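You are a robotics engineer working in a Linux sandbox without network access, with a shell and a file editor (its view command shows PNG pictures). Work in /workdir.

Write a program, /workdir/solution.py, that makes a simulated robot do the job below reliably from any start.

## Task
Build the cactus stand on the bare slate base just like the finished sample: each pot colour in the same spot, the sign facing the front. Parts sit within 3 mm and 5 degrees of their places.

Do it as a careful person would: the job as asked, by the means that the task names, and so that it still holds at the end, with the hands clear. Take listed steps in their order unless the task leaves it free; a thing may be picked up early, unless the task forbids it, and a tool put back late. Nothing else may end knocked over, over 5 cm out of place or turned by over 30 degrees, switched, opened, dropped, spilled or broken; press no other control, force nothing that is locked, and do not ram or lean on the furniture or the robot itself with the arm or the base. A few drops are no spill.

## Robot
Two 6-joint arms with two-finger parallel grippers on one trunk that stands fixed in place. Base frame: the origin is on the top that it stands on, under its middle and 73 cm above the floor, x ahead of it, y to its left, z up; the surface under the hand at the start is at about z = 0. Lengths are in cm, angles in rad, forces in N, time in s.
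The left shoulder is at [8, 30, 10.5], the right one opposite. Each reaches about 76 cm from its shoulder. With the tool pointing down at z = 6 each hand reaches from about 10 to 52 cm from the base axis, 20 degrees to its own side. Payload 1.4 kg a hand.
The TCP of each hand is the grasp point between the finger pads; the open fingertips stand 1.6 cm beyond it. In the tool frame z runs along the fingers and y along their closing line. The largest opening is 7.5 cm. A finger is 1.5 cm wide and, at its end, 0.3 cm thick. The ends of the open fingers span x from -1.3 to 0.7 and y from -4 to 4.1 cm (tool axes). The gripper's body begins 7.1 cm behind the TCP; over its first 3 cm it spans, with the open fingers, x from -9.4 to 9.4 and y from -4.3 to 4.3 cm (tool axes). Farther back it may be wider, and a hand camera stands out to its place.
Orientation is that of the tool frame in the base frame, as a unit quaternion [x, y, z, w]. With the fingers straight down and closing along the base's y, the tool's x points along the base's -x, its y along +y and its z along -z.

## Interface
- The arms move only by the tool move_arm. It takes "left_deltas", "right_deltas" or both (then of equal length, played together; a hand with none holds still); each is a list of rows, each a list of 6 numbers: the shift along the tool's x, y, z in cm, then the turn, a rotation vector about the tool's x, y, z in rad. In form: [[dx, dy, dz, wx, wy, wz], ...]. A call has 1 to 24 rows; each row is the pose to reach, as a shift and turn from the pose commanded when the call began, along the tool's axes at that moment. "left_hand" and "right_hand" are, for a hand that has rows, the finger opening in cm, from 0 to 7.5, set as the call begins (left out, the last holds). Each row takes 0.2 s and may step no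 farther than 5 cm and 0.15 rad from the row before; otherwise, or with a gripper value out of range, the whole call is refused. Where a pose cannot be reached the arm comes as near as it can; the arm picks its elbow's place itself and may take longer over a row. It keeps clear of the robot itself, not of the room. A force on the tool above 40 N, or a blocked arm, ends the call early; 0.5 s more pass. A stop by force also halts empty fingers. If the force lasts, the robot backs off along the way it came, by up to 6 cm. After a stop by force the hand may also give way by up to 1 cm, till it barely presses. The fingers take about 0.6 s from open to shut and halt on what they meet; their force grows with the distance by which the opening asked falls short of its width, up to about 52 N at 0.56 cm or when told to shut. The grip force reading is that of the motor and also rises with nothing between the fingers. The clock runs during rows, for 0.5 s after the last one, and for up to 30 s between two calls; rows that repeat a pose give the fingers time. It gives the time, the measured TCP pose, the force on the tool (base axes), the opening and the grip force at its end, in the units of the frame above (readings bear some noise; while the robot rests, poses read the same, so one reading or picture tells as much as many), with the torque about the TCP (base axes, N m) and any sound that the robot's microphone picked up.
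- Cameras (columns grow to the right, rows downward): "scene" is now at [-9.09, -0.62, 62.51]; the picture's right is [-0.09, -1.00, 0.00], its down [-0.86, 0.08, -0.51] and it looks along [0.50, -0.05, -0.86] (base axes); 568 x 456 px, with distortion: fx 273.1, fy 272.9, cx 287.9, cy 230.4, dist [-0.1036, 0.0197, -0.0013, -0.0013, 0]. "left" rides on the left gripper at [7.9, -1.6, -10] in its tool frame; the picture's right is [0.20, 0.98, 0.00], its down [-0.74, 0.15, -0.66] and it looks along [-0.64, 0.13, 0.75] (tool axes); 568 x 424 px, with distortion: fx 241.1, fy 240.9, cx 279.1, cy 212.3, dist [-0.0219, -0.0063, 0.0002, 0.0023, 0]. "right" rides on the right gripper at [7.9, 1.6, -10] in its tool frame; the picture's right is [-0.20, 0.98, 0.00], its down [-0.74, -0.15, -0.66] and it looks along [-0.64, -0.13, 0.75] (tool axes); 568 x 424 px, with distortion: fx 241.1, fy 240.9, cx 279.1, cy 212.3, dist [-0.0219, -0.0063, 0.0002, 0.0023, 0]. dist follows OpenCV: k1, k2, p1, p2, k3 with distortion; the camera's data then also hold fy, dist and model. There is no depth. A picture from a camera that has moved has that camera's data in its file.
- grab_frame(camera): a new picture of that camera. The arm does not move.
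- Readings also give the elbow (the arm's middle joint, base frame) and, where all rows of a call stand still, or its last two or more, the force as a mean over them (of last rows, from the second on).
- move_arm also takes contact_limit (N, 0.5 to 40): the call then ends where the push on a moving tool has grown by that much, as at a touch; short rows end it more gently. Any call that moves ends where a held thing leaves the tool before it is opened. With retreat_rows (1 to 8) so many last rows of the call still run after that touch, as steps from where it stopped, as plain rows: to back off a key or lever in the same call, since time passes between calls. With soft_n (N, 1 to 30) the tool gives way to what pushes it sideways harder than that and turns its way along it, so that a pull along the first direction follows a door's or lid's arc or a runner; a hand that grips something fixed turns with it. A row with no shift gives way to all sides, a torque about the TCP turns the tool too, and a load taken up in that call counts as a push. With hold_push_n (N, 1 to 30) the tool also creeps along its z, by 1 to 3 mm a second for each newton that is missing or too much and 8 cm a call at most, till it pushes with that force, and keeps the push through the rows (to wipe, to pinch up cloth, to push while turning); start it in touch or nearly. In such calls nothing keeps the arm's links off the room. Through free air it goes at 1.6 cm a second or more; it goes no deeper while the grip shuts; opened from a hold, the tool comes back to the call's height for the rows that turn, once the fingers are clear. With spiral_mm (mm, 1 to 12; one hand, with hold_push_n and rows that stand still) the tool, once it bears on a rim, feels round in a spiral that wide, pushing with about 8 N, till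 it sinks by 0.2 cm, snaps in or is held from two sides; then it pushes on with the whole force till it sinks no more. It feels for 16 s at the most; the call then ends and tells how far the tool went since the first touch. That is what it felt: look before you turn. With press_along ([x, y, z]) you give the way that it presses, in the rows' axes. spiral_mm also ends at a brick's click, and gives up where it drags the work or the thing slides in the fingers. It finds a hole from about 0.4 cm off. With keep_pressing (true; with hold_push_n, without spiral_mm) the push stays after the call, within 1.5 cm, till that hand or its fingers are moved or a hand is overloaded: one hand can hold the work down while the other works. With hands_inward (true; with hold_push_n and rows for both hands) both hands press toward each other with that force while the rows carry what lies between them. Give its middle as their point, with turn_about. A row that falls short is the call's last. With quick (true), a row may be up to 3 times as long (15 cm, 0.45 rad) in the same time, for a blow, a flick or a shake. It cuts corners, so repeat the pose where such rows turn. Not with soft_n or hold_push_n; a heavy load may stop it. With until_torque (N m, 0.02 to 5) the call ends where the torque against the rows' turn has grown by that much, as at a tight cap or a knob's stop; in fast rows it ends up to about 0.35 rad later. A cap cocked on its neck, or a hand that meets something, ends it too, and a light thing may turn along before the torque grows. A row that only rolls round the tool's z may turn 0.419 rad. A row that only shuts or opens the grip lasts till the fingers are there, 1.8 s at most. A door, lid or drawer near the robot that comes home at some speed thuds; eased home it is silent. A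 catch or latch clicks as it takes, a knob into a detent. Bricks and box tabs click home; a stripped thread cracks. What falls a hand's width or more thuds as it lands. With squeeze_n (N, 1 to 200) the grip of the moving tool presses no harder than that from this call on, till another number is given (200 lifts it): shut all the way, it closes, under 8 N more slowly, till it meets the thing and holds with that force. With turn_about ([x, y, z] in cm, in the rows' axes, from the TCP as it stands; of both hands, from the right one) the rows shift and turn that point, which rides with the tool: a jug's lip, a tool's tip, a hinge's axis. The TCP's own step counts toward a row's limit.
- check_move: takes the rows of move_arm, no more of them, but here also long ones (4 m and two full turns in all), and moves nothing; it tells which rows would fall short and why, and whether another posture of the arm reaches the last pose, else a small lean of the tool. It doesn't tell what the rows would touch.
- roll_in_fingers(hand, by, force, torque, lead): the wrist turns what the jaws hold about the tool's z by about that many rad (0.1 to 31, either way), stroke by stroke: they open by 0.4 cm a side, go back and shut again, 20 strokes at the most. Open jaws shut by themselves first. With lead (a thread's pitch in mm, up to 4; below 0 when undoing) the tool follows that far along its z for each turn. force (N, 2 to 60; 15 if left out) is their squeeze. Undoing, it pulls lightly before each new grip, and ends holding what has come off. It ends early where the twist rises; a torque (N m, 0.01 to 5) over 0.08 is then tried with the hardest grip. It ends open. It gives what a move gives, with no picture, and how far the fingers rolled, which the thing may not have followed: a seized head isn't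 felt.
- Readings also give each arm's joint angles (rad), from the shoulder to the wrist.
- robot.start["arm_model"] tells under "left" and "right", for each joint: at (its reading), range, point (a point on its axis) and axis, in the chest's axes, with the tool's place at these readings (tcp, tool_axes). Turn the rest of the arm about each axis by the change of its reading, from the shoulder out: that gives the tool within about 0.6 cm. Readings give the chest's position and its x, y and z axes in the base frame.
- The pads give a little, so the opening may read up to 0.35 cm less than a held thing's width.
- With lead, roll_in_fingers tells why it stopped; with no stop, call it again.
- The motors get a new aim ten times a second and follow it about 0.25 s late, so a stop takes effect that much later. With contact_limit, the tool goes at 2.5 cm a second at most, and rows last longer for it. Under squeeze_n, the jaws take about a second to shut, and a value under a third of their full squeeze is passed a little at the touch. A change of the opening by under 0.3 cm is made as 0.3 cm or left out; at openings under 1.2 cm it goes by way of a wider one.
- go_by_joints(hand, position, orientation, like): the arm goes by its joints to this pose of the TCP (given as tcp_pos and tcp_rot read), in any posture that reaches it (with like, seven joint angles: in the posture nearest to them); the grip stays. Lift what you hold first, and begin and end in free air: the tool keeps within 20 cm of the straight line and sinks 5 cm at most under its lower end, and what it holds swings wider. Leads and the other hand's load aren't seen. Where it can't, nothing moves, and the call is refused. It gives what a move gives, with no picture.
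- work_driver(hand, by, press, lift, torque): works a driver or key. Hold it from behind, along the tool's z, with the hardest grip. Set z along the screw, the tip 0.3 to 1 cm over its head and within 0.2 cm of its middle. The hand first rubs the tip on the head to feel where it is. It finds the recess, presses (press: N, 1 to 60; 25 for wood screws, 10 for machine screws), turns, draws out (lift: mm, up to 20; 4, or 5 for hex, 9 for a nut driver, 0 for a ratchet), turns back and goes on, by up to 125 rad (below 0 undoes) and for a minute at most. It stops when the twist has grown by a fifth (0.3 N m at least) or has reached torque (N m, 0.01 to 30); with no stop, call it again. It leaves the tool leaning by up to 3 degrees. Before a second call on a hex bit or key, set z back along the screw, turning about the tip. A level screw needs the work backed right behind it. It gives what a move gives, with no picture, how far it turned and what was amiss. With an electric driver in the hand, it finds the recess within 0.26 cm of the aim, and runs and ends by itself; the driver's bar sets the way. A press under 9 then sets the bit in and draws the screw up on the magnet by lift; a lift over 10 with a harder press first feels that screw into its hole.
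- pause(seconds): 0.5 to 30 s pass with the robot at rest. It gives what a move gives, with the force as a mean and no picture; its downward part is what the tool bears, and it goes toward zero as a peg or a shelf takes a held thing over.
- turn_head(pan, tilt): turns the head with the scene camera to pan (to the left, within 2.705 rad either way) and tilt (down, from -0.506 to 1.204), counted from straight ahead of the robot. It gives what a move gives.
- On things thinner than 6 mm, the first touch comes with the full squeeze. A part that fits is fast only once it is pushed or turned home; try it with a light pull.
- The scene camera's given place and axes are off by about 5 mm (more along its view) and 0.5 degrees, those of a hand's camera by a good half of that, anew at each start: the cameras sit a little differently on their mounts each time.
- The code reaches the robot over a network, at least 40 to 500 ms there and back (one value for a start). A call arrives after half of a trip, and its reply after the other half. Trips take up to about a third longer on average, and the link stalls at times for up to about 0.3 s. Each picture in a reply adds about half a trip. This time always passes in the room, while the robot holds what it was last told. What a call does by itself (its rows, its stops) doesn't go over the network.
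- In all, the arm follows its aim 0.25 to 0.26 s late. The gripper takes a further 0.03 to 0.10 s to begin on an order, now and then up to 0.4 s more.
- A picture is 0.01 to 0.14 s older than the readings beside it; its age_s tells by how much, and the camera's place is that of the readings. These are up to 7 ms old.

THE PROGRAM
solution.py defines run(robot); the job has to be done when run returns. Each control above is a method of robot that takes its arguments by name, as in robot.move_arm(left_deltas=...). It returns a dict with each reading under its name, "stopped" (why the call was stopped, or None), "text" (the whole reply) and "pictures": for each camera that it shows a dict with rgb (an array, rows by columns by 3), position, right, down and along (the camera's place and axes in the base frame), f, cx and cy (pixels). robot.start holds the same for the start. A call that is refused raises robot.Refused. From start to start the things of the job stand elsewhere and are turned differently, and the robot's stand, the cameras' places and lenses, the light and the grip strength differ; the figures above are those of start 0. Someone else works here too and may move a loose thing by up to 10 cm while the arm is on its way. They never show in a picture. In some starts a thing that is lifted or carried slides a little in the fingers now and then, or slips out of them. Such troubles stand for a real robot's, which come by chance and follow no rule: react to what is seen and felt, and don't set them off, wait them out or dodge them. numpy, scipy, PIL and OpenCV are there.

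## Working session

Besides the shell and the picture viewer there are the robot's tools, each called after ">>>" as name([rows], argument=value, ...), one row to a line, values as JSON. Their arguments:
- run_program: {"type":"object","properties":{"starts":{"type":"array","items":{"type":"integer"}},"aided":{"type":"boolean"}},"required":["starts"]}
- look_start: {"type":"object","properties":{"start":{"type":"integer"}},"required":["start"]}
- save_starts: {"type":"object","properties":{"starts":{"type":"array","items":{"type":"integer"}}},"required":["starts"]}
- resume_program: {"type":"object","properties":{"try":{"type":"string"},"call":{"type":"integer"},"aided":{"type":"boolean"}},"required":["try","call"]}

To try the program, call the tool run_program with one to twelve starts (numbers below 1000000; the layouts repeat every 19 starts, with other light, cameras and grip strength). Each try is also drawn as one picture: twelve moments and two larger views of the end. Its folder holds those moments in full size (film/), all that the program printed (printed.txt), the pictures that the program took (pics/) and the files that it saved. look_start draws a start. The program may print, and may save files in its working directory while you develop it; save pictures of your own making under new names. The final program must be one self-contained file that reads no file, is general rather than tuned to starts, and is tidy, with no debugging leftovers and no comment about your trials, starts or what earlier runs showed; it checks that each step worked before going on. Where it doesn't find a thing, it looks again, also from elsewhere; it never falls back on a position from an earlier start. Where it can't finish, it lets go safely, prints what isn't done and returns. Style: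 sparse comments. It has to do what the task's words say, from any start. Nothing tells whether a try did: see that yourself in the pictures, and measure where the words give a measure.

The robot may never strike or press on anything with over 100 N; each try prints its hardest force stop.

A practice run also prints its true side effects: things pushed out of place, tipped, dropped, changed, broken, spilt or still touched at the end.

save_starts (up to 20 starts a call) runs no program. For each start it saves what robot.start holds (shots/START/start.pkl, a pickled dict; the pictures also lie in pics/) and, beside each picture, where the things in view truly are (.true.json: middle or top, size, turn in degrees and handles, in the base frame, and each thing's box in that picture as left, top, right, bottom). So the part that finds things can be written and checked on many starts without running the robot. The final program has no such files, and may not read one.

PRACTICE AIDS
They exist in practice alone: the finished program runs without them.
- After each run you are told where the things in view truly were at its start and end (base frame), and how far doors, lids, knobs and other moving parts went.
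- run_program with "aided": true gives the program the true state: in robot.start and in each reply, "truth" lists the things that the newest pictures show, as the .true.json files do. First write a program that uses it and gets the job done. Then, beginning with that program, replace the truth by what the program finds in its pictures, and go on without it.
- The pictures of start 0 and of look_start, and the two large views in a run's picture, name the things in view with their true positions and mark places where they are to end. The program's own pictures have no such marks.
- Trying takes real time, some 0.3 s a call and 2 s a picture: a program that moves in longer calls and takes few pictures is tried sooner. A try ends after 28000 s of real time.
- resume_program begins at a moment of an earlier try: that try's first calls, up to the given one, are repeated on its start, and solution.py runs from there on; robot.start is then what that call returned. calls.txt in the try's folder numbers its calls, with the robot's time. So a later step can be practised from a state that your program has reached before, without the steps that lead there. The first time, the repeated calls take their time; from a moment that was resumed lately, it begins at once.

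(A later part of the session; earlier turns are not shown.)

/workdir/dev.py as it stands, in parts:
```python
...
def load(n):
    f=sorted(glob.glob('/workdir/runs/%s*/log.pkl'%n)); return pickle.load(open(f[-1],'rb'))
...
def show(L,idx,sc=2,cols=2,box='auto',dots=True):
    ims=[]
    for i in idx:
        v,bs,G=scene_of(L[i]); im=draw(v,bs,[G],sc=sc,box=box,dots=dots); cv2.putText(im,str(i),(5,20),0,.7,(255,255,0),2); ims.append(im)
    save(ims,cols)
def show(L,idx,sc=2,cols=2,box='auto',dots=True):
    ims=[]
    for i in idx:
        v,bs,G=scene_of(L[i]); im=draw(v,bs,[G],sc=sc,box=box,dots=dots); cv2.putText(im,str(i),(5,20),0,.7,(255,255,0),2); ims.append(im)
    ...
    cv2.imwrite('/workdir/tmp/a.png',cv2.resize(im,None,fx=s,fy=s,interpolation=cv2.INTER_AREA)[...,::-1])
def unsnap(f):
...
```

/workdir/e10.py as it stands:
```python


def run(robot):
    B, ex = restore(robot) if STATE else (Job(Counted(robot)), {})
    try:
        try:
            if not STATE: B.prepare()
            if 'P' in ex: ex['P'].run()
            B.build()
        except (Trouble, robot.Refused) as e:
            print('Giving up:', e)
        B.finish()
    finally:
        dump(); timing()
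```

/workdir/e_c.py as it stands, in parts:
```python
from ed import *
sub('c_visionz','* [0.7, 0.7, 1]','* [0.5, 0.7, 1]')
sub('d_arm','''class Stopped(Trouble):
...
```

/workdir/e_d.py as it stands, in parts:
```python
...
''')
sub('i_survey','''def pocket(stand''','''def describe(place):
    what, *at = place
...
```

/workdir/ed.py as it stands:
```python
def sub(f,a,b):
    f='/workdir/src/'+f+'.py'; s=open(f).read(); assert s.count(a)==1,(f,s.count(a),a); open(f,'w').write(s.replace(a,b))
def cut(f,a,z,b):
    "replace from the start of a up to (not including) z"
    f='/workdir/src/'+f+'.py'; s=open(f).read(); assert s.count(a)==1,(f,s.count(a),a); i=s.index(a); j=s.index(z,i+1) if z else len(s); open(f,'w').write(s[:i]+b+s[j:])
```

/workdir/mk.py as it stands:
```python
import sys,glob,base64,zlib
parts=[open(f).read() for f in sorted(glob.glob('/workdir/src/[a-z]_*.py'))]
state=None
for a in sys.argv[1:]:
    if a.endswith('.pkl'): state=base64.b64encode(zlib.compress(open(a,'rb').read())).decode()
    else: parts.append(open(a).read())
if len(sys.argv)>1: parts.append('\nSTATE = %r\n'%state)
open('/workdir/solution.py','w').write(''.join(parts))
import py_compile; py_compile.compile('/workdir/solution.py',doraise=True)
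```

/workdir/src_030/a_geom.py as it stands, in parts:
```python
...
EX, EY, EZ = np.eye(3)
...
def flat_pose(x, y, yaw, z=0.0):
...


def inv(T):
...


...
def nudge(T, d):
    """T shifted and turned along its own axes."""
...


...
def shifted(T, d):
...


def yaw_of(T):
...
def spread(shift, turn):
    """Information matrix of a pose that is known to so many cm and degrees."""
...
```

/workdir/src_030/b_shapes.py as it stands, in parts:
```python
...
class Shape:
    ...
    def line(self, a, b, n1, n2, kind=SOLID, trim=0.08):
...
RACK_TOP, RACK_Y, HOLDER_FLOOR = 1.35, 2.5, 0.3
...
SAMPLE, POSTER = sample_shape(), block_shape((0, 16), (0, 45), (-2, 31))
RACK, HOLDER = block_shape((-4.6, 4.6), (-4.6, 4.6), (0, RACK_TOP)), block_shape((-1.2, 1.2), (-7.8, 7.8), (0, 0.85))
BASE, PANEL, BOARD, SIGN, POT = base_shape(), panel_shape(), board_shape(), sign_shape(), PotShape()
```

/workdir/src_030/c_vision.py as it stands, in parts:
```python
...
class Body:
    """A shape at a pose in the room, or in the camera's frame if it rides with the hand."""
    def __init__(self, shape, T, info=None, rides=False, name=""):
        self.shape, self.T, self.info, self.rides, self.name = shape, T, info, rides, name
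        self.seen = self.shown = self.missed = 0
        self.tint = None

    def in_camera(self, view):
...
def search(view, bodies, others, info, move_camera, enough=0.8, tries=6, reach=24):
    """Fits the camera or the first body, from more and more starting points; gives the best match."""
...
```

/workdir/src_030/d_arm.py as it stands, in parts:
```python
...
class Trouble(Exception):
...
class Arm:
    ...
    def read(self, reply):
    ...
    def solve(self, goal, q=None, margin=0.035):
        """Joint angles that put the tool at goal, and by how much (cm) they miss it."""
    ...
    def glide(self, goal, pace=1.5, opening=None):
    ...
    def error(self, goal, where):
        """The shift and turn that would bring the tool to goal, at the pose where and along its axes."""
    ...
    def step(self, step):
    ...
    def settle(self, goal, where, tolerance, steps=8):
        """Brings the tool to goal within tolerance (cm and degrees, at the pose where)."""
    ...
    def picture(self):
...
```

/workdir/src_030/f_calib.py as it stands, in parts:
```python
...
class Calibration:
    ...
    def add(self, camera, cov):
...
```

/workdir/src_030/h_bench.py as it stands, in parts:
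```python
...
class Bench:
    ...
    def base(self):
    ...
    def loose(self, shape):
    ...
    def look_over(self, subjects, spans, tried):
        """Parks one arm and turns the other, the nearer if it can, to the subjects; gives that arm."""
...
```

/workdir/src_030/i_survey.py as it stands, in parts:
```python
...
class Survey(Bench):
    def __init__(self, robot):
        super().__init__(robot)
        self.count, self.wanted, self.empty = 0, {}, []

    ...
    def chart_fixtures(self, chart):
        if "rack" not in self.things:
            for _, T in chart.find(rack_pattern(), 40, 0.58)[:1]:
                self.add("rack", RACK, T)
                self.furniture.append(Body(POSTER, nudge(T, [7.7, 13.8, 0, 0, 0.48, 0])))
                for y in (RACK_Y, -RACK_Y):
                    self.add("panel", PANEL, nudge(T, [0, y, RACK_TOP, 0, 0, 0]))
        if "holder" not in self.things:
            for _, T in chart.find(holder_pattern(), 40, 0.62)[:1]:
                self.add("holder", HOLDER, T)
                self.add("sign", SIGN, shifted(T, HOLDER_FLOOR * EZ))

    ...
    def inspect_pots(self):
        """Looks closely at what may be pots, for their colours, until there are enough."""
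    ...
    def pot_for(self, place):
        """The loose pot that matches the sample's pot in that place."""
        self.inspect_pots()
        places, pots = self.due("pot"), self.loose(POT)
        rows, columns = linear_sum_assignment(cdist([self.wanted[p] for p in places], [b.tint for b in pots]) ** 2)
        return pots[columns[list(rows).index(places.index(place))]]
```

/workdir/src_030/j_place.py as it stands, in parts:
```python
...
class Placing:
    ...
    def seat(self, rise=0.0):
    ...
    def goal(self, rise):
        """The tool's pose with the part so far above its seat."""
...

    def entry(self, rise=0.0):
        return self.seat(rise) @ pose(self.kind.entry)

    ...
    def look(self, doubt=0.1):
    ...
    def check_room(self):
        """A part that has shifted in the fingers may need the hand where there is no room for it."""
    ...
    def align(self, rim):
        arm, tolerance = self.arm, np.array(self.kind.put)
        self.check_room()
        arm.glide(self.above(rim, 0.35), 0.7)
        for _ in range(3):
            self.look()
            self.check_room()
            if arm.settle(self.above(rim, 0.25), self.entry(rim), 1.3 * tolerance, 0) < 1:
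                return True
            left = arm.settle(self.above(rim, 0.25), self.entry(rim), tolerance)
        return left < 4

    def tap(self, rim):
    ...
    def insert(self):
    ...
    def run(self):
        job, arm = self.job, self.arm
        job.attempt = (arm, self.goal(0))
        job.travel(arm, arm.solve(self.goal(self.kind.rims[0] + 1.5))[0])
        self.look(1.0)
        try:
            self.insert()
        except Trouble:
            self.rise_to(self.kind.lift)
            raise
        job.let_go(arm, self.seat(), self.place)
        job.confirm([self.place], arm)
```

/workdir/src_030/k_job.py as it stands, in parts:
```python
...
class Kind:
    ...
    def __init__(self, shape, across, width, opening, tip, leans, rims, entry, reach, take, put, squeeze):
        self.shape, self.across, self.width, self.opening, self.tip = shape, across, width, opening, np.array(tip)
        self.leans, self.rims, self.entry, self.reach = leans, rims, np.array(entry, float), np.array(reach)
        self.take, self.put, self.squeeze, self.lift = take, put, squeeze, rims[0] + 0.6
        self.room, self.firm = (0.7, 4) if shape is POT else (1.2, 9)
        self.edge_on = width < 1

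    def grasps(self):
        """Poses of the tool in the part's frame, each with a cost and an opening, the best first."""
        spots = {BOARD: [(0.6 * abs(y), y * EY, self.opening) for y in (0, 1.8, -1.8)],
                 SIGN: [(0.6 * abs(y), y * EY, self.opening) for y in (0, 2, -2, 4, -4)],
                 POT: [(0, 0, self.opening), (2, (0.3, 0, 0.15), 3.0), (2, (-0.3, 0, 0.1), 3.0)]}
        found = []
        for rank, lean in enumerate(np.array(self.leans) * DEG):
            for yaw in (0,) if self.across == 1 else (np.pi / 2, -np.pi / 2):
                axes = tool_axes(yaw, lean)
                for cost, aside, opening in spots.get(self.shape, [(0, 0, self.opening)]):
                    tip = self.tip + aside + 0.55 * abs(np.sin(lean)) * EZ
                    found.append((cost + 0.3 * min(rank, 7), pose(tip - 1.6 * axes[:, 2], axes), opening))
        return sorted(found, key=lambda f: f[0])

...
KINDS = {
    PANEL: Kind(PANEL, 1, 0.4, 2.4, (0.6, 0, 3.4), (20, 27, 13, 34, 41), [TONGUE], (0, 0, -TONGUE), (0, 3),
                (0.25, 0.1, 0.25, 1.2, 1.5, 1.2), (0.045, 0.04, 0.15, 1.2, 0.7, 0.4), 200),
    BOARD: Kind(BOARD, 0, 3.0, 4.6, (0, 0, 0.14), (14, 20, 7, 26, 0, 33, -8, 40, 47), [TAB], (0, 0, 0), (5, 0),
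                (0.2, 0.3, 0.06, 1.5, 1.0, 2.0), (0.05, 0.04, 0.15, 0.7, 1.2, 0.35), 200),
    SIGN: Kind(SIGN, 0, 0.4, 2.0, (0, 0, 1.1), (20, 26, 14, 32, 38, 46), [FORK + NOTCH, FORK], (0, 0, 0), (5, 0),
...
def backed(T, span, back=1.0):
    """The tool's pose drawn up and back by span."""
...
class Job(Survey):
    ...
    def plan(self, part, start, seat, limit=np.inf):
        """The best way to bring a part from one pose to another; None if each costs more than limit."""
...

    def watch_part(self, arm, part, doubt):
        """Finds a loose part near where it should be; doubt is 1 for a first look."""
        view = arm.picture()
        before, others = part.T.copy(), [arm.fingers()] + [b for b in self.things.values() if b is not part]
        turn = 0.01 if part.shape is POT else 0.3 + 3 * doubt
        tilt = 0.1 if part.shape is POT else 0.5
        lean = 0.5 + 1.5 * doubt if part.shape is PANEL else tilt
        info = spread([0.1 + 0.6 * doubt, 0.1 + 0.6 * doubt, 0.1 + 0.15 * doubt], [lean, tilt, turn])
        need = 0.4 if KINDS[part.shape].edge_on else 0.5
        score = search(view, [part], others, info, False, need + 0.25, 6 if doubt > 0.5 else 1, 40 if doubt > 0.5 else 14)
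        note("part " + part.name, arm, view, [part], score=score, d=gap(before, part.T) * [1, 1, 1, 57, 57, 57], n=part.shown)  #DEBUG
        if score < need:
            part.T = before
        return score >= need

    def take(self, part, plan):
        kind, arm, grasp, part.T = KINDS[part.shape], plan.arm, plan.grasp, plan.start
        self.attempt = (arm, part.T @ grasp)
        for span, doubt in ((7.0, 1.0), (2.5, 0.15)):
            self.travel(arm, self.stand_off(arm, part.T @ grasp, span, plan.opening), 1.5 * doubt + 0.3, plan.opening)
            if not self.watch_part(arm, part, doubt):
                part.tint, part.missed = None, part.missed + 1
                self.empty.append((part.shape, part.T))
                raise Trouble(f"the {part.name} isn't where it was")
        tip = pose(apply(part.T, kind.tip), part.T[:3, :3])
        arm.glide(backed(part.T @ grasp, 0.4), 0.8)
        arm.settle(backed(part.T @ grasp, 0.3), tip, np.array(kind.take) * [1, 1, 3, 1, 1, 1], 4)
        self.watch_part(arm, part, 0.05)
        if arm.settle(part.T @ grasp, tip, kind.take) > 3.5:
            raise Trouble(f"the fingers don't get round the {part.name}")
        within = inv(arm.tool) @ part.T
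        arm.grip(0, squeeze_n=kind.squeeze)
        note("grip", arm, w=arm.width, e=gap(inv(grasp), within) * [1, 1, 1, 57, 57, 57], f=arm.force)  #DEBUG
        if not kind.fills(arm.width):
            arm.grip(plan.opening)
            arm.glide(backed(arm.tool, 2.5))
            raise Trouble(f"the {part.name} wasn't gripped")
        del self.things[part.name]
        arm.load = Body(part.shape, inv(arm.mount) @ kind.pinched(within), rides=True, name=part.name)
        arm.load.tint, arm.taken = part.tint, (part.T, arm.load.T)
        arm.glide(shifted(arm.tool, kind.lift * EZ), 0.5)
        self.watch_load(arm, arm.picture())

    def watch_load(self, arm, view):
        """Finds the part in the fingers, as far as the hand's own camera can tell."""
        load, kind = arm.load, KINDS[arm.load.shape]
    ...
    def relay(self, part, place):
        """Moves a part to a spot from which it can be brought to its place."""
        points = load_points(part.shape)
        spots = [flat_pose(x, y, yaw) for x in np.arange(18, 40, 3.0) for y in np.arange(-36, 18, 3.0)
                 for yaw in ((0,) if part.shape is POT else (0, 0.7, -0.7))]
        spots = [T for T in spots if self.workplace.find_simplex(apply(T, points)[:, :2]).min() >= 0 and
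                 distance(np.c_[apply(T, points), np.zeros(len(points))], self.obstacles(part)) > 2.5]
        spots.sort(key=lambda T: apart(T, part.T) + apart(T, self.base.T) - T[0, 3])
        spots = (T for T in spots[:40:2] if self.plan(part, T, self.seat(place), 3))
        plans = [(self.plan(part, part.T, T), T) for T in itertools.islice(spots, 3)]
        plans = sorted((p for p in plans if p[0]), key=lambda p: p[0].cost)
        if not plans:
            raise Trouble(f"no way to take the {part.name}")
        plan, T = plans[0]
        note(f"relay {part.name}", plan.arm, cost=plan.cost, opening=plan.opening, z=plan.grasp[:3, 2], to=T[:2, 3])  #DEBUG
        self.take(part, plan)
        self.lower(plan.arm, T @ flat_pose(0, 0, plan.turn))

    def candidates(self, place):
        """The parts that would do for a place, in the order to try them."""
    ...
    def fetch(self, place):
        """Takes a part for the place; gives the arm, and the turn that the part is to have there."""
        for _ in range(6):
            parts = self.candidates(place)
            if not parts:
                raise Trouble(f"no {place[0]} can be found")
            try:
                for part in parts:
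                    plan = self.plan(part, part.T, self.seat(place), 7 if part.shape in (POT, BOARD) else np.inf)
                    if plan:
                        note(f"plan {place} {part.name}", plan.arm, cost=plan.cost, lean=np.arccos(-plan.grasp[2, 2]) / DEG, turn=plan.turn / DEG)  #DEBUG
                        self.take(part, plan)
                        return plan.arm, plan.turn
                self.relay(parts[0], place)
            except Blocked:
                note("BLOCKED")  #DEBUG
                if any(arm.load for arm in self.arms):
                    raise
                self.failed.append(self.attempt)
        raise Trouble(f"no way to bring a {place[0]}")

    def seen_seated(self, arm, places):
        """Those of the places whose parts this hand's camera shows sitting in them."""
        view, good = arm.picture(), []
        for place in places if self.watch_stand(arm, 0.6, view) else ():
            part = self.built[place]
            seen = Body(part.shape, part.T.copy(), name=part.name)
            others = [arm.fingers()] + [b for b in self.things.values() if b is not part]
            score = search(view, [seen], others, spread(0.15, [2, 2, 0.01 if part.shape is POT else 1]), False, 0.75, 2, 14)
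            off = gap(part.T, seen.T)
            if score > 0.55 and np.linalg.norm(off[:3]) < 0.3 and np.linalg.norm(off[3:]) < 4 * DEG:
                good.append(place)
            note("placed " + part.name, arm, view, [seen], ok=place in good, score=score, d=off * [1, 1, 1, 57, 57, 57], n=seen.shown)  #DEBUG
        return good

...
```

```bash
cd /workdir && ls runs/030_start104/film; ls runs/030_start104/pics | wc -l
```

```text
00_0s.png
01_31s.png
02_59s.png
03_97s.png
04_141s.png
05_197s.png
06_239s.png
07_336s.png
08_460s.png
09_597s.png
10_635s.png
11_737s.png
232
```

```bash
cd /workdir && grep -n -E "plan|TROUBLE|survey|BLOCKED|relay" runs/030_start101/log.txt | cut -c1-520 | head -14; echo; grep -n -E "plan|TROUBLE|survey|BLOCKED|relay" runs/030_start102/log.txt | cut -c1-520 | head -14; python - <<'EOF'
import json
for k in (6,7):
    for t in json.load(open(f'/workdir/shots/{k}/pics/000_scene.true.json'))['things']: print(k,t['name'][:50],t.get('centre'),t.get('size'),t.get('yaw'))
EOF
```

```text
1:0 survey  things=[('rack', 43.2, 7.5, -1), ('panel 1', 43.3, 10.0, -1), ('panel 2', 43.2, 5.0, -1), ('holder', 41.2, -7.2, -1), ('sign', 41.2, -7.2, -1), ('base', 30.9, -8.1, -9), ('sample', 45.8, -34.2, -12), ('board 3', 9.8, 8.0, 81), ('board 4', 13.0, -8.5, -18), ('board 5', 43.2, 14.8, -87), ('pot 6', 16.5, -20.2, 0), ('pot 7', 34.8, -23.5, 0), ('pot 8', 24.2, -23.2, 0), ('pot 9', 29.5, -25.2, 0), ('pot 10', 20.2, -14.8, 0), ('pot 11', 25.2, -39.0, 0), ('pot 12', 21.2, -38.5, 0), ('pot 13', 28.5, -33.8, 0)]
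26:20 inspect pot 6 r score=0.77 d=[0.49,0.08,-0.1] tint=[2.24,-0.38,-0.21] planted=0.42
27:21 inspect pot 8 r score=0.92 d=[0.25,-0.09,0.02] tint=[2.04,0.39,0.75] planted=0.56
28:22 inspect pot 9 r score=0.89 d=[0.1,-0.04,-0.01] tint=[2.19,0.54,0.05] planted=0.47
29:23 inspect pot 10 r score=0.81 d=[0.29,-0.12,0.04] tint=[2.38,0.12,0.33] planted=0.61
30:24 inspect pot 7 r score=0.9 d=[0.14,-0.44,-0.06] tint=[1.8,-0.35,-0.29] planted=0.46
31:25 inspect pot 12 r score=0.28 d=[-0.06,-0.21,0.17] tint=[2.63,0.02,-0.04] planted=0.01
32:26 inspect pot 13 r score=0.84 d=[-0.21,0.08,0.15] tint=[2.36,-0.08,-0.09] planted=0.4
34:28 plan ('panel', 1) panel 1 l cost=0.31 lean=20. turn=0.
71:65 plan ('panel', -1) panel 2 r cost=0.62 lean=27. turn=0.
108:102 plan ('board', 0) board 3 r cost=0.06 lean=14. turn=0.
139:133 plan ('board', 1) board 4 r cost=0.38 lean=20. turn=0.
185:179 TROUBLE no way to take the board 5 
187:181 survey  things=[('rack', 43.2, 7.5, -1), ('holder', 41.2, -7.2, -1), ('sign', 41.2, -7.2, -1), ('base', 31.1, -7.8, -8), ('sample', 45.8, -34.4, -12), ('pot 6', 17.0, -20.2, 0), ('pot 7', 34.9, -23.9, 0), ('pot 8', 24.5, -23.3, 0), ('pot 9', 29.6, -25.3, 0), ('pot 10', 20.5, -14.9, 0), ('pot 13', 28.3, -33.7, 0), ('panel 1', 32.6, -2.2, -9), ('panel 2', 30.8, -13.7, -9), ('board 3', 27.8, -7.4, -9), ('board 4', 31.0, -7.9, -8), ('board 5', 43.2, 14.8, -87), ('pot 14', 25.2, -39.0, 0), ('pot 15', 21.2, -38.5

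1:0 survey  things=[('holder', 41.8, -8.0, -1), ('sign', 41.8, -8.0, -1), ('base', 30.9, -9.5, 6), ('sample', 49.0, -36.8, -36), ('board 1', 23.8, 12.2, 18), ('board 2', 13.8, 6.2, 15), ('board 3', 44.8, 14.2, -78), ('pot 4', 13.5, -17.0, 0), ('pot 5', 18.0, -24.5, 0), ('pot 6', 34.2, -23.0, 0), ('pot 7', 25.8, -32.8, 0), ('pot 8', 40.8, -23.2, 0), ('pot 9', 26.2, -27.0, 0), ('pot 10', 21.2, -39.2, 0), ('pot 11', 25.8, -46.5, 0)]
2:1 survey  things=[('holder', 41.8, -8.0, -1), ('sign', 41.8, -8.0, -1), ('base', 30.9, -9.5, 6), ('sample', 49.0, -36.8, -36), ('rack', 45.2, 7.2, -1), ('panel 12', 45.3, 9.7, -1), ('panel 13', 45.2, 4.8, -1), ('board 1', 23.8, 12.2, 18), ('board 2', 13.8, 6.2, 15), ('board 3', 44.8, 14.2, -78), ('pot 7', 25.8, -32.8, 0), ('pot 8', 40.8, -23.2, 0), ('pot 4', 13.5, -17.0, 0), ('pot 5', 18.0, -24.5, 0), ('pot 6', 34.2, -23.0, 0), ('pot 14', 25.0, -39.2, 0), ('pot 9', 26.2, -27.0, 0), ('pot 11', 25.8, -46.5, 0)]
27:21 inspect pot 7 r score=0.89 d=[0.42,-0.31,0.07] tint=[2.25,-0.44,-0.25] planted=0.35
28:22 inspect pot 5 r score=0.85 d=[0.26,-0.41,-0.17] tint=[2.52,0.28,0.41] planted=0.71
29:23 inspect pot 14 r score=0.21 d=[0.97,0.04,0.41] tint=[2.78,0.07,0.01] planted=0.03
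30:24 inspect pot 9 r score=0.89 d=[0.15,-0.36,-0.02] tint=[2.3,0.58,0.11] planted=0.36
31:25 inspect pot 11 r score=0.14 d=[0.33,-0.33,0.19] tint=[2.79,0.,-0.] planted=-0.43
32:26 inspect pot 8 r score=0.94 d=[-0.38,0.47,-0.08] tint=[2.02,-0.19,-0.14] planted=0.51
33:27 inspect pot 6 r score=0.94 d=[-0.18,0.06,0.09] tint=[2.6,-0.01,-0.04] planted=0.44
34:28 inspect pot 4 r score=0.91 d=[0.36,-0.11,-0.16] tint=[2.34,0.73,0.87] planted=0.65
36:30 plan ('panel', 1) panel 12 l cost=0.35 lean=20. turn=0.
90:84 plan ('panel', -1) panel 13 r cost=1.24 lean=34. turn=0.
126:120 plan ('board', 0) board 1 l cost=0.2 lean=14. turn=0.
178:172 plan ('board', 1) board 2 r cost=0.31 lean=14. turn=0.
6 bare slate base [31.0, -8.4, 0.8] [15.0, 12.6, 1.6] -99.0
6 stepped side panel [44.8, 9.5, 7.2] [0.4, 11.0, 13.8] -90.0
6 stepped side panel [44.8, 4.5, 7.2] [0.4, 11.0, 13.8] -90.0
6 plant shelf board [10.2, 7.8, 0.4] [13.6, 3.0, 0.8] -8.0
6 plant shelf board [13.6, -8.8, 0.4] [13.6, 3.0, 0.8] 74.0
6 plant shelf board [44.0, 14.5, 0.4] [13.6, 3.0, 0.8] -175.0
6 red-potted cactus [24.6, -23.5, 1.5] [2.0, 2.0, 3.0] -107.0
6 pink-potted cactus [20.6, -14.9, 2.3] [2.0, 2.0, 4.6] -171.0
6 yellow-potted cactus [29.7, -25.5, 1.7] [2.0, 2.0, 3.4] -73.0
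6 blue-potted cactus [17.0, -20.4, 1.5] [2.0, 2.0, 3.0] -39.0
6 black-potted cactus [34.9, -23.7, 2.3] [2.0, 2.0, 4.6] -44.0
6 white-potted cactus [28.3, -33.4, 2.0] [2.0, 2.0, 3.9] -27.0
6 little shop sign [41.5, -7.5, 1.7] [13.6, 0.4, 2.8] -90.0
6 white eaves frame [42.3, 25.5, 0.4] [12.4, 12.4, 0.8] -90.0
6 finished sample stand [45.7, -34.4, 7.5] [15.0, 12.6, 15.0] -102.0
6 gold finial [41.6, 35.5, 1.3] [1.2, 1.2, 2.5] 90.0
7 bare slate base [30.6, -9.1, 0.8] [15.0, 12.6, 1.6] -85.0
7 stepped side panel [44.8, 9.5, 7.2] [0.4, 11.0, 13.8] -90.0
7 stepped side panel [44.8, 4.5, 7.2] [0.4, 11.0, 13.8] -90.0
7 plant shelf board [13.9, 6.2, 0.4] [13.6, 3.0, 0.8] 106.0
7 plant shelf board [23.7, 12.3, 0.4] [13.6, 3.0, 0.8] -72.0
7 plant shelf board [44.6, 14.5, 0.4] [13.6, 3.0, 0.8] 11.0
7 red-potted cactus [13.9, -16.7, 1.5] [2.0, 2.0, 3.0] -63.0
7 pink-potted cactus [17.9, -23.9, 2.3] [2.0, 2.0, 4.6] -74.0
7 yellow-potted cactus [26.2, -26.3, 1.7] [2.0, 2.0, 3.4] -76.0
7 blue-potted cactus [26.0, -32.1, 1.5] [2.0, 2.0, 3.0] -62.0
7 black-potted cactus [40.1, -22.4, 2.3] [2.0, 2.0, 4.6] -63.0
7 white-potted cactus [33.8, -22.2, 2.0] [2.0, 2.0, 3.9] -79.0
7 little shop sign [41.5, -7.5, 1.7] [13.6, 0.4, 2.8] -90.0
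7 white eaves frame [42.3, 25.5, 0.4] [12.4, 12.4, 0.8] -90.0
7 gold finial [41.6, 35.5, 1.3] [1.2, 1.2, 2.5] 90.0
7 finished sample stand [48.6, -35.6, 7.5] [15.0, 12.6, 15.0] -126.0
```

View /workdir/runs/030_start101/film.png

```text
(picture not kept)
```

```bash
cd /workdir && sed -n 200,262p runs/030_start104/log.txt | cut -c1-200; grep -n -E "placed sign|TROUBLE" -B3 -A1 runs/030_start105/log.txt | cut -c1-200 | head -60
```

```text
194 stand l score=0.6 d=[0.03,-0.,0.02,0.02,-0.08,0.03] sd=[0.03,0.03,0.01] lean=[8.72,4.56]
195 settle l k=0. e=[-0.26,0.13,-1.34,-0.55,-3.21,0.07]
196 settle l k=8. e=[-0.27,0.32,-1.36,0.77,-3.39,-0.09]
197 aligned l e=[0.37,-0.33,2.45,-1.09,3.25,0.1] f=[-3.8,7.6,7.1]
198 load l score=0.93 loose=5. d=[0.,0.03,0.01,2.56,-1.61,-0.17] n=193. w=2.89
199 stand l score=0.8 d=[-0.09,-0.07,0.07,-0.19,-0.17,0.01] sd=[0.03,0.03,0.01] lean=[10.02,4.4]
200 settle l k=0. e=[-0.38,0.06,-1.31,-1.,0.33,0.05]
201 settle l k=8. e=[-0.35,0.51,-1.31,1.46,-3.36,0.03]
202 load l score=0.93 loose=5. d=[-0.,0.02,0.01,2.13,-1.39,-0.2] n=193. w=2.89
203 stand l score=0.84 d=[0.06,0.01,-0.09,0.06,-0.24,-0.14] sd=[0.02,0.03,0.01] lean=[10.89,4.1]
204 settle l k=0. e=[-0.29,0.44,-1.44,-0.6,-3.83,0.1]
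205 settle l k=8. e=[-0.4,0.8,-1.37,2.03,-2.95,-0.01]
206 load l score=0.95 loose=5. d=[-0.02,0.02,0.02,2.63,-1.24,-0.14] n=191. w=2.89
207 stand l score=0.61 d=[0.01,-0.01,-0.02,0.02,0.36,0.13] sd=[0.02,0.03,0.01] lean=[12.1,4.85]
208 settle l k=0. e=[-0.35,0.6,-1.41,-0.59,-2.74,0.11]
209 settle l k=8. e=[-0.43,0.68,-1.39,1.54,-2.51,0.23]
210 aligned l e=[0.51,-0.67,2.49,-1.85,2.37,-0.22] f=[1.9,-1.3,9.4]
211 load l score=0.93 loose=5. d=[-0.01,0.03,0.01,2.56,-1.28,-0.16] n=184. w=2.89
212 stand l score=0.77 d=[-0.13,-0.08,0.15,-0.22,-0.46,-0.15] sd=[0.02,0.03,0.02] lean=[10.85,4.77]
213 settle l k=0. e=[-0.52,0.43,-1.32,-0.1,0.81,0.38]
214 settle l k=8. e=[-0.47,0.69,-1.3,1.45,-3.77,0.08]
215 load l score=0.91 loose=5. d=[-0.,-0.02,-0.01,2.01,-0.94,-0.2] n=163. w=2.89
216 stand l score=0.65 d=[0.08,0.01,-0.1,0.08,-0.01,0.15] sd=[0.03,0.04,0.02] lean=[10.85,4.3]
217 settle l k=0. e=[-0.38,0.66,-1.42,-0.5,-4.12,0.55]
218 settle l k=8. e=[-0.59,0.84,-1.31,1.59,-2.15,0.02]
219 load l score=0.93 loose=5. d=[0.02,0.01,-0.01,2.3,-1.41,-0.11] n=130. w=2.92
220 stand l score=0.57 d=[0.09,0.05,-0.07,0.22,0.42,0.21] sd=[0.02,0.03,0.02] lean=[11.85,4.35]
221 settle l k=0. e=[-0.5,0.75,-1.36,-0.49,-1.26,0.22]
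222 settle l k=8. e=[-0.49,1.04,-1.45,2.14,-3.14,0.45]
223 aligned l e=[0.59,-1.02,2.56,-2.45,2.99,-0.44] f=[-4.9,3.7,6.2]
224 load l score=0.96 loose=5. d=[0.01,0.02,-0.,2.75,-2.09,-0.43] n=94. w=2.92
225 stand l score=0.77 d=[-0.1,-0.08,0.3,0.04,-0.98,-0.57] sd=[0.02,0.03,0.02] lean=[13.11,4.47]
226 settle l k=0. e=[-0.65,0.71,-1.33,0.5,1.04,0.16]
227 settle l k=8. e=[-0.65,1.23,-1.15,2.87,-1.76,0.33]
228 load l score=0.84 loose=5. d=[0.03,-0.02,-0.05,3.46,-2.14,-0.62] n=70. w=2.92
229 stand l score=0.56 d=[0.16,-0.15,-0.26,0.95,0.4,0.38] sd=[0.02,0.03,0.03] lean=[14.13,4.39]
230 settle l k=0. e=[-0.48,0.9,-1.42,0.36,-1.31,1.12]
231 settle l k=8. e=[-0.75,1.45,-1.34,3.23,-1.43,0.27]
232 load l score=0.94 loose=5. d=[0.02,-0.05,-0.04,1.96,-1.21,-0.72] n=53. w=2.92
233 stand l score=0.47 d=[0.,0.,0.,0.,0.,0.] sd=[0.02,0.03,0.02] lean=[14.13,4.39]
234 load l score=0.96 loose=5. d=[0.03,-0.03,-0.05,0.4,-1.55,-0.82] n=50. w=2.92
235 stand l score=0.51 d=[0.,0.,0.,0.,0.,0.] sd=[0.01,0.01,0.01] lean=[14.13,4.39]
236 TROUBLE the stand isn't where it was 
237 snapshot 502 trouble 
238 load l score=0.89 loose=5. d=[0.04,-0.01,-0.01,0.11,-1.75,-0.84] n=44. w=2.92
239 settle l k=0. e=[0.21,-0.11,0.03,0.01,-0.98,0.05]
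240 survey  things=[('rack', 44.2, 7.2, -1), ('holder', 41.2, -7.0, -1), ('sign', 41.2, -7.0, -1), ('base', 29.5, -7.9, 9), ('sample', 49.3, -32.3, 19), ('pot 6', 19.3, -31.4, 0), ('pot 7', 19.8, -22.
241 plan ('board', 0) board 5 r cost=0.19 lean=14. turn=0.
242 part board 5 r score=0.96 d=[0.16,-0.04,0.1,0.03,-0.11,-1.11] n=252.
243 part board 5 r score=0.92 d=[-0.14,-0.05,0.01,0.16,-0.17,0.3] n=252.
244 settle r k=1. e=[-0.21,-0.03,-0.1,-0.17,0.69,0.13]
245 part board 5 r score=0.99 d=[0.06,0.02,-0.02,0.21,-0.07,-0.29] n=252.
246 settle r k=1. e=[-0.,0.02,0.05,0.16,-0.69,-0.16]
247 grip r w=2.92 e=[-0.,0.02,0.05,0.16,-0.69,-0.16] f=[-0.4,1.1,0.8]
248 load r score=0.85 loose=5. d=[-0.,0.01,-0.03,0.04,0.26,-0.12] n=193. w=2.92
249 load r score=0.85 loose=5. d=[0.,0.01,-0.,0.09,-0.02,-0.14] n=188. w=2.92
250 stand r score=0.66 d=[-0.08,0.06,0.08,-0.79,0.3,-0.06] sd=[0.05,0.05,0.03] lean=[14.09,4.25]
251 snapshot 540 hover 
252 load r score=0.88 loose=5. d=[0.02,0.02,-0.03,0.2,0.21,-0.05] n=192. w=2.92
253 stand r score=0.65 d=[0.13,0.22,0.07,0.06,-0.2,0.44] sd=[0.04,0.04,0.02] lean=[14.18,4.04]
254 settle r k=0. e=[0.32,0.2,0.21,0.03,-0.74,0.01]
255 settle r k=2. e=[0.05,-0.01,0.07,-0.5,-0.02,-0.22]
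256 load r score=0.83 loose=5. d=[0.01,-0.01,0.02,-0.12,-0.05,-0.13] n=186. w=2.92
433-427 aside l score=0.87 s2=0.87 d=[-0.,0.,-0.01,-0.2,0.,-0.01] sd=[0.02,0.03,0.02] n=185.
434-428 press r e=[-0.,0.14,0.26,0.2,0.16,0.28] f=[0.9,1.,13.8]
435-429 stand r score=0.69 d=[0.26,0.13,0.12,0.18,-0.52,-0.12] sd=[0.04,0.07,0.04] lean=[0.38,0.47]
436:430 placed sign r ok=0. score=0.62 d=[-0.32,0.03,-0.04,-0.12,-1.54,-0.25] n=117.
437-431 stand r score=0.69 d=[-0.01,-0.36,-0.18,-0.68,-0.59,0.33] sd=[0.09,0.07,0.05] lean=[0.54,0.34]
438:432 placed sign r ok=0. score=0.83 d=[0.29,0.01,0.11,0.47,-8.83,-0.26] n=221.
439-433 stand r score=0.79 d=[-0.23,0.09,0.1,0.46,0.39,-0.66] sd=[0.08,0.04,0.04] lean=[0.44,0.19]
440:434 placed sign r ok=0. score=0.93 d=[0.3,0.03,0.13,0.24,-9.91,0.14] n=226.
441-435 stand r score=0.74 d=[0.24,0.11,0.07,-0.02,0.17,0.8] sd=[0.07,0.05,0.04] lean=[0.43,0.5]
442:436 placed sign r ok=0. score=0.89 d=[0.34,0.02,0.1,0.15,-9.76,-0.05] n=224.
443:437 TROUBLE not seen in its place: sign 
444-438 snapshot 662 trouble 
--
494-488 aside r score=0.65 s2=0.84 d=[0.,-0.02,-0.02,-0.32,-0.01,-0.04] sd=[0.02,0.03,0.02] n=210.
495-489 press l e=[-0.02,0.11,0.04,-0.43,0.22,-0.03] f=[-1.7,1.9,5.3]
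496-490 stand l score=0.75 d=[0.07,-0.51,0.32,-1.19,-0.45,-0.39] sd=[0.04,0.06,0.05] lean=[0.63,1.17]
497:491 placed sign l ok=1. score=0.86 d=[-0.,0.,0.02,-0.07,-0.36,-0.2] n=162.
498-492 snapshot 727 end 
--
503-497 placed pot 7 r ok=1. score=0.84 d=[0.01,-0.07,0.09,0.68,-0.19,-0.] n=92.
504-498 placed pot 8 r ok=1. score=0.8 d=[0.1,-0.03,0.03,0.12,0.25,-0.] n=94.
505-499 placed pot 5 r ok=1. score=0.74 d=[0.02,-0.05,0.04,0.16,0.56,0.] n=96.
506:500 placed sign r ok=0. score=0.83 d=[0.34,0.03,-0.02,0.57,-9.04,-0.69] n=192.
507-501 stand r score=0.71 d=[0.12,0.04,-0.07,-0.,-0.11,-0.43] sd=[0.08,0.07,0.05] lean=[1.08,1.]
508:502 placed sign r ok=1. score=0.99 d=[0.03,0.03,0.26,0.53,-2.88,-0.73] n=246.
```

```bash
cd /workdir && cat > t18.py <<'EOF'
exec(open('/workdir/dev.py').read())
L=load('030_start105')
show(L,[432,434,500,502],sc=5,cols=2)
for i in (432,434,436,500,502): print(i, L[i]['cam'][4][:3,3], L[i]['bodies'][0][1][:3,3])
EOF
python t18.py; tail -30 runs/030_start105/printed.txt
```

```text
432 [22.858 -6.508 28.043] [35.77  -8.983 12.008]
434 [ 19.488 -11.714  24.786] [35.62  -9.062 12.057]
436 [19.291 -6.217 24.72 ] [35.91  -8.84  12.066]
500 [21.985 -0.751 24.398] [35.756 -8.954 12.023]
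502 [19.398 -5.997 24.971] [35.513 -8.969 12.224]
sign: not seen in its place: sign
The stand is built.
wall 2196 cpu 182 {'go_by_joints': (2, 2), 'check_move': (169, 259), 'move_arm': (348, 1208), 'turn_head': (5, 11), 'grab_frame': (213, 528)}
```

View /workdir/tmp/a.png

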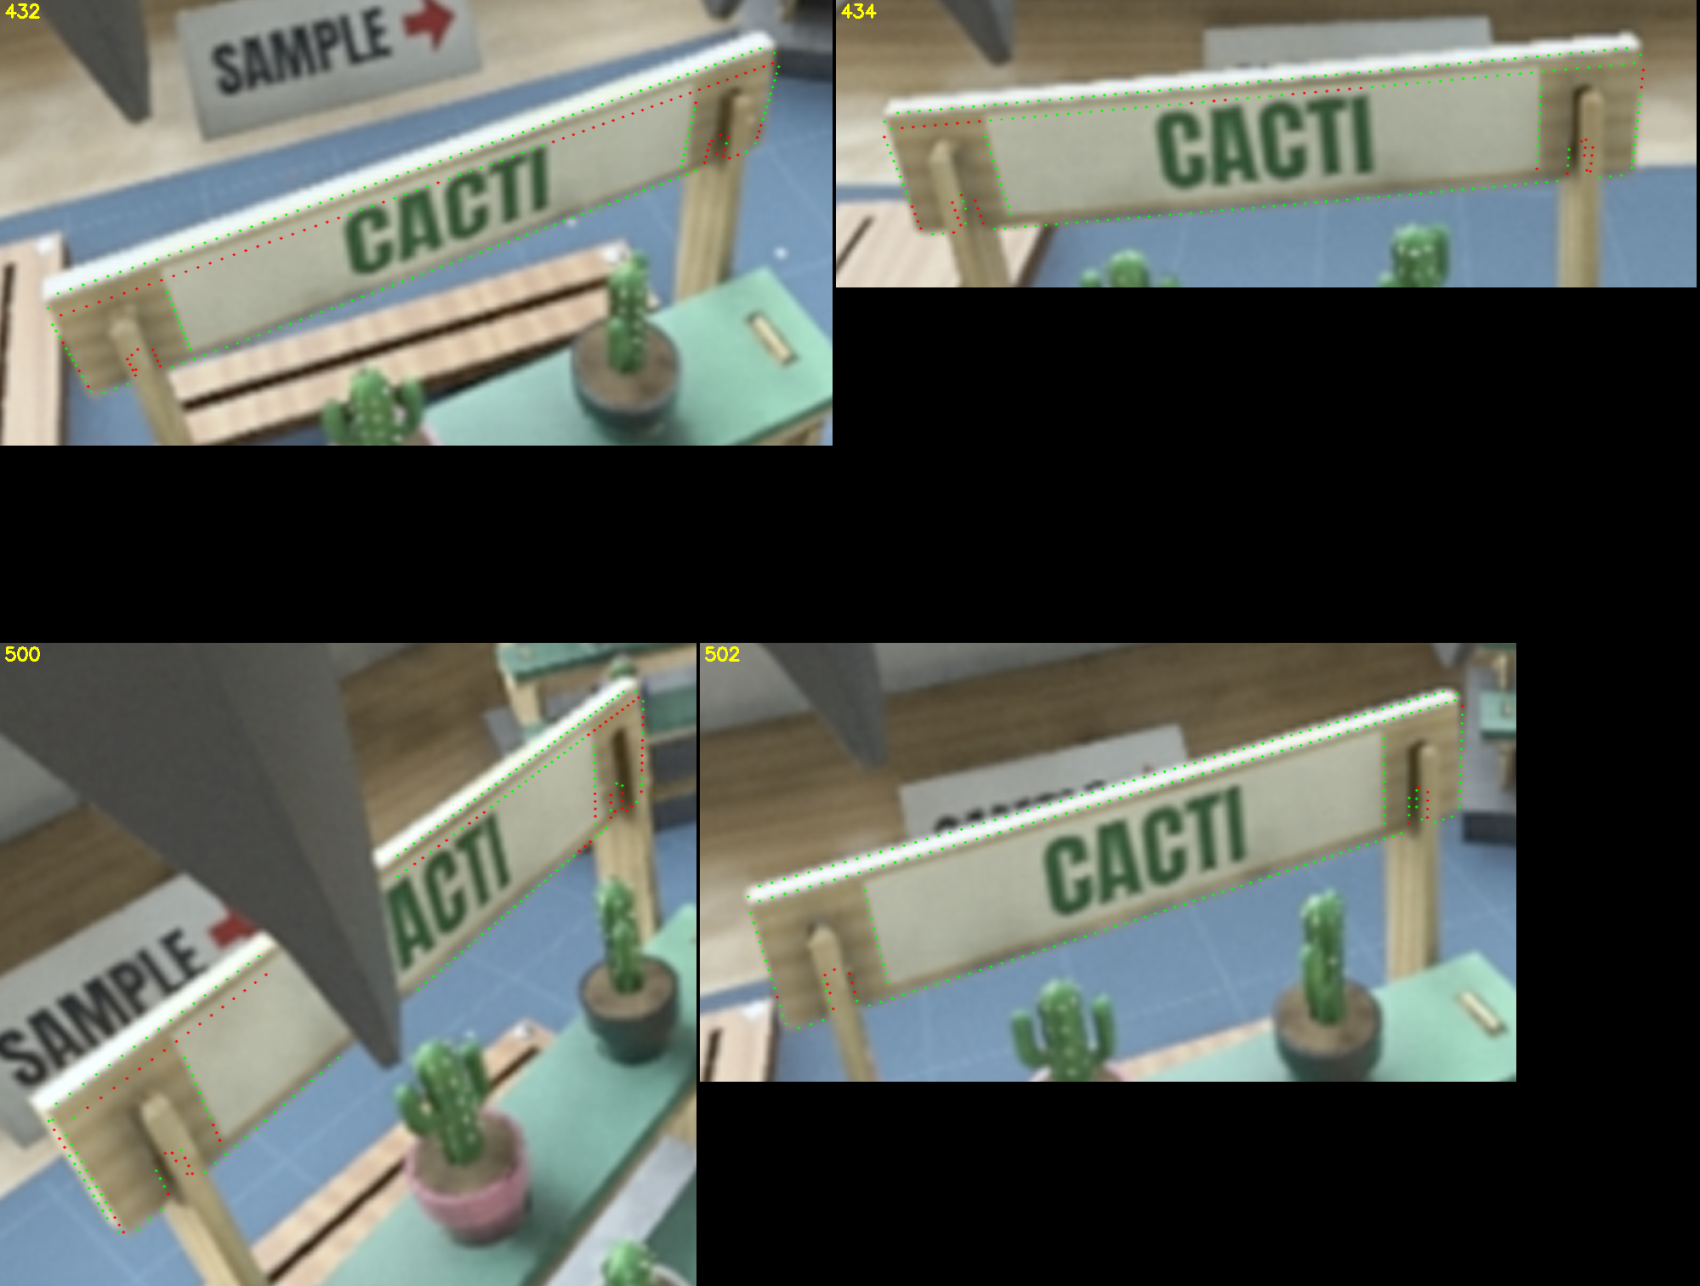

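```bash
cd /workdir && cat > tmp/e1.py <<'EOF'
import sys; sys.path.insert(0,'/workdir')
from ed import *
# hover in front of the next step
sub('k_job','''        self.room, self.firm = (0.7, 4) if shape is POT else (1.2, 9)
''','''        self.room, self.firm = (0.7, 4) if shape is POT else (1.2, 9)
        self.hover = np.array({BOARD: (-1.3, 0, 1.2), POT: (-0.8, 0, 1.5)}.get(shape, (0, 0, 1.5))) + rims[0] * EZ
''')
sub('k_job','''        spots = {BOARD: [(0.6 * abs(y), y * EY, self.opening) for y in (0, 1.8, -1.8)],''',
'''        spots = {BOARD: [(cost + tight, y * EY, self.opening - 0.5 * tight) for tight in (0, 1.8)
                         for cost, y in ((0, 0), (1.1, 1.8), (1.1, -1.8), (7, 4.5), (7, -4.5))],''')
sub('j_place','''    def entry(self, rise=0.0):''','''    def hover(self):
        """The tool's pose with the part above its seat and well before the next step."""
        return shifted(self.goal(0), self.job.base.T[:3, :3] @ self.kind.hover)

    def entry(self, rise=0.0):''')
sub('j_place','''            self.look()
            self.check_room()
            if arm.settle(''','''            self.look()
            self.check_room()
            if self.error()[2] > rim + 1.1:
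                arm.glide(shifted(arm.tool, 0.6 * EZ), 0.4)
                arm.glide(self.hover(), 0.7)
                return False
            if arm.settle(''')
sub('j_place','arm.solve(self.goal(self.kind.rims[0] + 1.5))[0]','arm.solve(self.hover())[0]')
# study
sub('c_vision','''        self.tint = None
''','''        self.tint, self.studied = None, False
''')
sub('i_survey','''        self.count, self.wanted, self.empty = 0, {}, []''','''        self.count, self.wanted, self.empty, self.racked = 0, {}, [], []''')
cut('i_survey','''                self.add("rack", RACK, T)''','''        if "holder" not in''','''                self.furniture.append(Body(POSTER, nudge(T, [7.7, 13.8, 0, 0, 0.48, 0])))
                self.racked = [self.add("panel", PANEL, nudge(T, [0, y, RACK_TOP, 0, 0, 0])) for y in (RACK_Y, -RACK_Y)]
                self.racked += [self.add("rack", RACK, T), self.furniture[-1]]
''')
sub('k_job','''    def take(self, part, plan):
        kind, arm, grasp, part.T = KINDS[part.shape], plan.arm, plan.grasp, plan.start
        self.attempt = (arm, part.T @ grasp)
        for span, doubt in ((7.0, 1.0), (2.5, 0.15)):
''','''    def study(self, part, *mates):
        """Looks at a part from where its pose shows best; its mates stand fixed to it."""
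        tried, before = [], part.T
        for _ in range(3):
            arm = self.look_over([part], (20, 26), tried)
            part.studied = bool(arm) and self.watch_part(arm, part, 1.0, 0.6)
            if part.studied:
                shift = flat_pose(*part.T[:2, 3], yaw_of(part.T)) @ inv(flat_pose(*before[:2, 3], yaw_of(before)))
                for b in mates:
                    b.T, b.studied = shift @ b.T, True
                return

    def take(self, part, plan):
        kind, arm, grasp, part.T = KINDS[part.shape], plan.arm, plan.grasp, plan.start
        self.attempt = (arm, part.T @ grasp)
        for span, doubt in ((7.0, 0.45 if part.studied and kind.edge_on else 1.0), (2.5, 0.15)):
''')
sub('k_job','''1.5 * doubt + 0.3, plan.opening)
            if not self.watch_part(arm, part, doubt):
                part.tint, part.missed = None, part.missed + 1
''','''0.3 * span - 0.25, plan.opening)
            if not self.watch_part(arm, part, doubt):
                part.tint, part.studied, part.missed = None, False, part.missed + 1
''')
sub('k_job','''        arm.glide(backed(part.T @ grasp, 0.4), 0.8)
        arm.settle(backed(part.T @ grasp, 0.3), tip, np.array(kind.take) * [1, 1, 3, 1, 1, 1], 4)
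        self.watch_part(arm, part, 0.05)
''','''        for span in (1.4, 0.3) if plan.opening < kind.opening else (0.3,):
            arm.glide(backed(part.T @ grasp, span + 0.1), 0.8)
            arm.settle(backed(part.T @ grasp, span), tip, np.array(kind.take) * [1, 1, 3, 1, 1, 1], 4)
            self.watch_part(arm, part, 0.05)
''')
sub('k_job','''    def watch_part(self, arm, part, doubt):''','''    def watch_part(self, arm, part, doubt, need=None):''')
sub('k_job','''        need = 0.4 if KINDS[part.shape].edge_on else 0.5
''','''        need = need or (0.4 if KINDS[part.shape].edge_on else 0.5)
''')
sub('k_job','''                self.relay(parts[0], place)
''','''                if attempt and parts[0].studied or attempt > 1:
                    self.relay(parts[0], place)
                else:
                    self.study(parts[0])
''')
sub('k_job','''        for _ in range(6):
            parts = self.candidates(place)''','''        for attempt in range(7):
            parts = self.candidates(place)''')
sub('k_job','''        self.inspect_pots()
        corners''','''        self.inspect_pots()
        self.study(*self.racked)
        corners''')
sub('k_job','''            score = search(view, [seen], others, spread(0.15, [2, 2, 0.01 if part.shape is POT else 1]), False, 0.75, 2, 14)
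''','''            turns = {POT: (2, 2, 0.01), SIGN: (2, 0.2, 1)}.get(part.shape, (2, 2, 1))
            score = search(view, [seen], others, spread(0.15, turns), False, 0.75, 2, 14)
''')
sub('k_job','''        self.watch_load(arm, arm.picture())
        rise, tolerance''','''        self.watch_load(arm, arm.picture())
        if arm.line(goal(0)) is None:
            arm.load.T = arm.taken[1]
        rise, tolerance''')
EOF
python tmp/e1.py; sed -n 262,330p runs/030_start104/log.txt | grep -n -E "TROUBLE|load|SHORT|STOP" | cut -c1-200 | head -30
```

```text
1:256 load r score=0.83 loose=5. d=[0.01,-0.01,0.02,-0.12,-0.05,-0.13] n=186. w=2.92
8:263 load r score=0.86 loose=5. d=[0.01,-0.05,0.05,-6.21,-0.02,0.09] n=174. w=2.89
11:266 load r score=0.77 loose=5. d=[0.01,-0.08,0.01,-10.76,-0.19,-0.01] n=167. w=2.89
14:269 load r score=0.88 loose=5. d=[0.,-0.02,0.01,-0.27,-0.32,-0.04] n=185. w=2.89
18:273 load r score=0.87 loose=5. d=[0.01,0.02,-0.01,0.04,-0.2,-0.07] n=183. w=2.89
22:277 load r score=0.86 loose=5. d=[0.01,0.01,0.,0.09,-0.23,0.02] n=185. w=2.89
29:284 load r score=0.8 loose=5. d=[0.,-0.05,-0.,-9.23,-0.01,0.05] n=157. w=2.89
32:287 load r score=0.76 loose=5. d=[0.,-0.08,-0.03,-11.39,-0.3,0.08] n=52. w=2.92
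34:289 load r score=0.92 loose=5. d=[0.,0.,0.01,-0.06,-0.29,0.05] n=50. w=2.92
36:291 TROUBLE the stand isn't where it was 
38:293 load r score=0.98 loose=5. d=[-0.,0.03,-0.13,0.13,-0.05,-0.] n=59. w=2.89
39:294 TROUBLE the right hand can't reach there 
41:296 load r score=0.97 loose=5. d=[0.,-0.,-0.01,-0.08,-0.1,-0.04] n=59. w=2.89
42:297 TROUBLE the right hand can't reach there 
44:299 load r score=0.98 loose=5. d=[0.,-0.,0.,0.01,-0.12,-0.05] n=59. w=2.89
45:300 TROUBLE the right hand can't reach there 
47:302 load r score=0.98 loose=5. d=[0.,0.,-0.,-0.01,-0.09,-0.03] n=59. w=2.89
48:303 TROUBLE the right hand can't reach there 
50:305 load r score=0.98 loose=5. d=[0.,0.,-0.,-0.,-0.08,-0.04] n=59. w=2.89
51:306 TROUBLE the right hand can't reach there 
53:308 load r score=0.98 loose=5. d=[0.,0.,0.,0.05,-0.07,-0.03] n=59. w=2.89
54:309 TROUBLE the right hand can't reach there 
56:311 load r score=0.98 loose=5. d=[0.,-0.,-0.,-0.02,-0.1,-0.03] n=59. w=2.89
57:312 load r score=0.98 loose=5. d=[0.,0.,0.,0.04,-0.09,-0.02] n=59. w=2.89
58:313 load r score=0.98 loose=5. d=[0.,-0.01,-0.,-0.04,-0.1,-0.02] n=59. w=2.89
```

```bash
cd /workdir && python - <<'EOF'
from ed import *
sub('k_job','''        if not plans:
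            raise Trouble(f"no way to take the {part.name}")''','''        if not plans or KINDS[part.shape].edge_on:
            raise Trouble(f"no way to take the {part.name}")''')
EOF
cat > t19.py <<'EOF'
exec(open('/workdir/dev.py').read())
for n in ('101','102'):
    f=sorted(glob.glob('/workdir/runs/030_start%s/snap_*board_2.pkl'%n))[0].split('runs/')[1]
    job,ex=unsnap(f)
    for b in job.loose(BOARD):
        P=job.plan(b,b.T,job.seat(('board',2)))
        print(n,b.T[:2,3],P and (P.cost,P.arm.name,P.opening,P.grasp[:3,3],P.grasp[:3,2]))
EOF
python t19.py; (python p1.py 6 7 17 18 > tmp/p1a.txt &  python p1.py 0 1 2 3 > tmp/p1b.txt; wait; cat tmp/p1a.txt tmp/p1b.txt)
```

```text
101 [43.25 14.75] (np.float64(5.1902520522746425), 'left', 3.6999999999999997, array([-0.   ,  0.547,  1.832]), array([ 0.   , -0.342, -0.94 ]))
102 [44.75 14.25] (np.float64(6.344514685641077), 'left', 3.6999999999999997, array([-0.   , -1.253,  1.832]), array([ 0.   , -0.342, -0.94 ]))
6 14 bo[44. 14.] l 3.5/14/3.7
7 15 bo[45. 14.] l 3.6/14/4.6
17 20 bo[34. -2.] l 3.7/33/4.6|po[ 16. -26.] l 4.1/47/3.8
18 11 
0 15 bo[ 8. -7.] r 3.8/26/4.6
1 18 
2 17 po[ 16. -28.] l 3.9/47/3.8
3 15 po[ 16. -26.] l 3.8/47/3.8
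```

```bash
cd /workdir && python mk.py x_dev.py e10.py && rm -rf src_031 && cp -r src src_031 && python -c "import ast;ast.parse(open('solution.py').read())"
```

```text
(no output)
```

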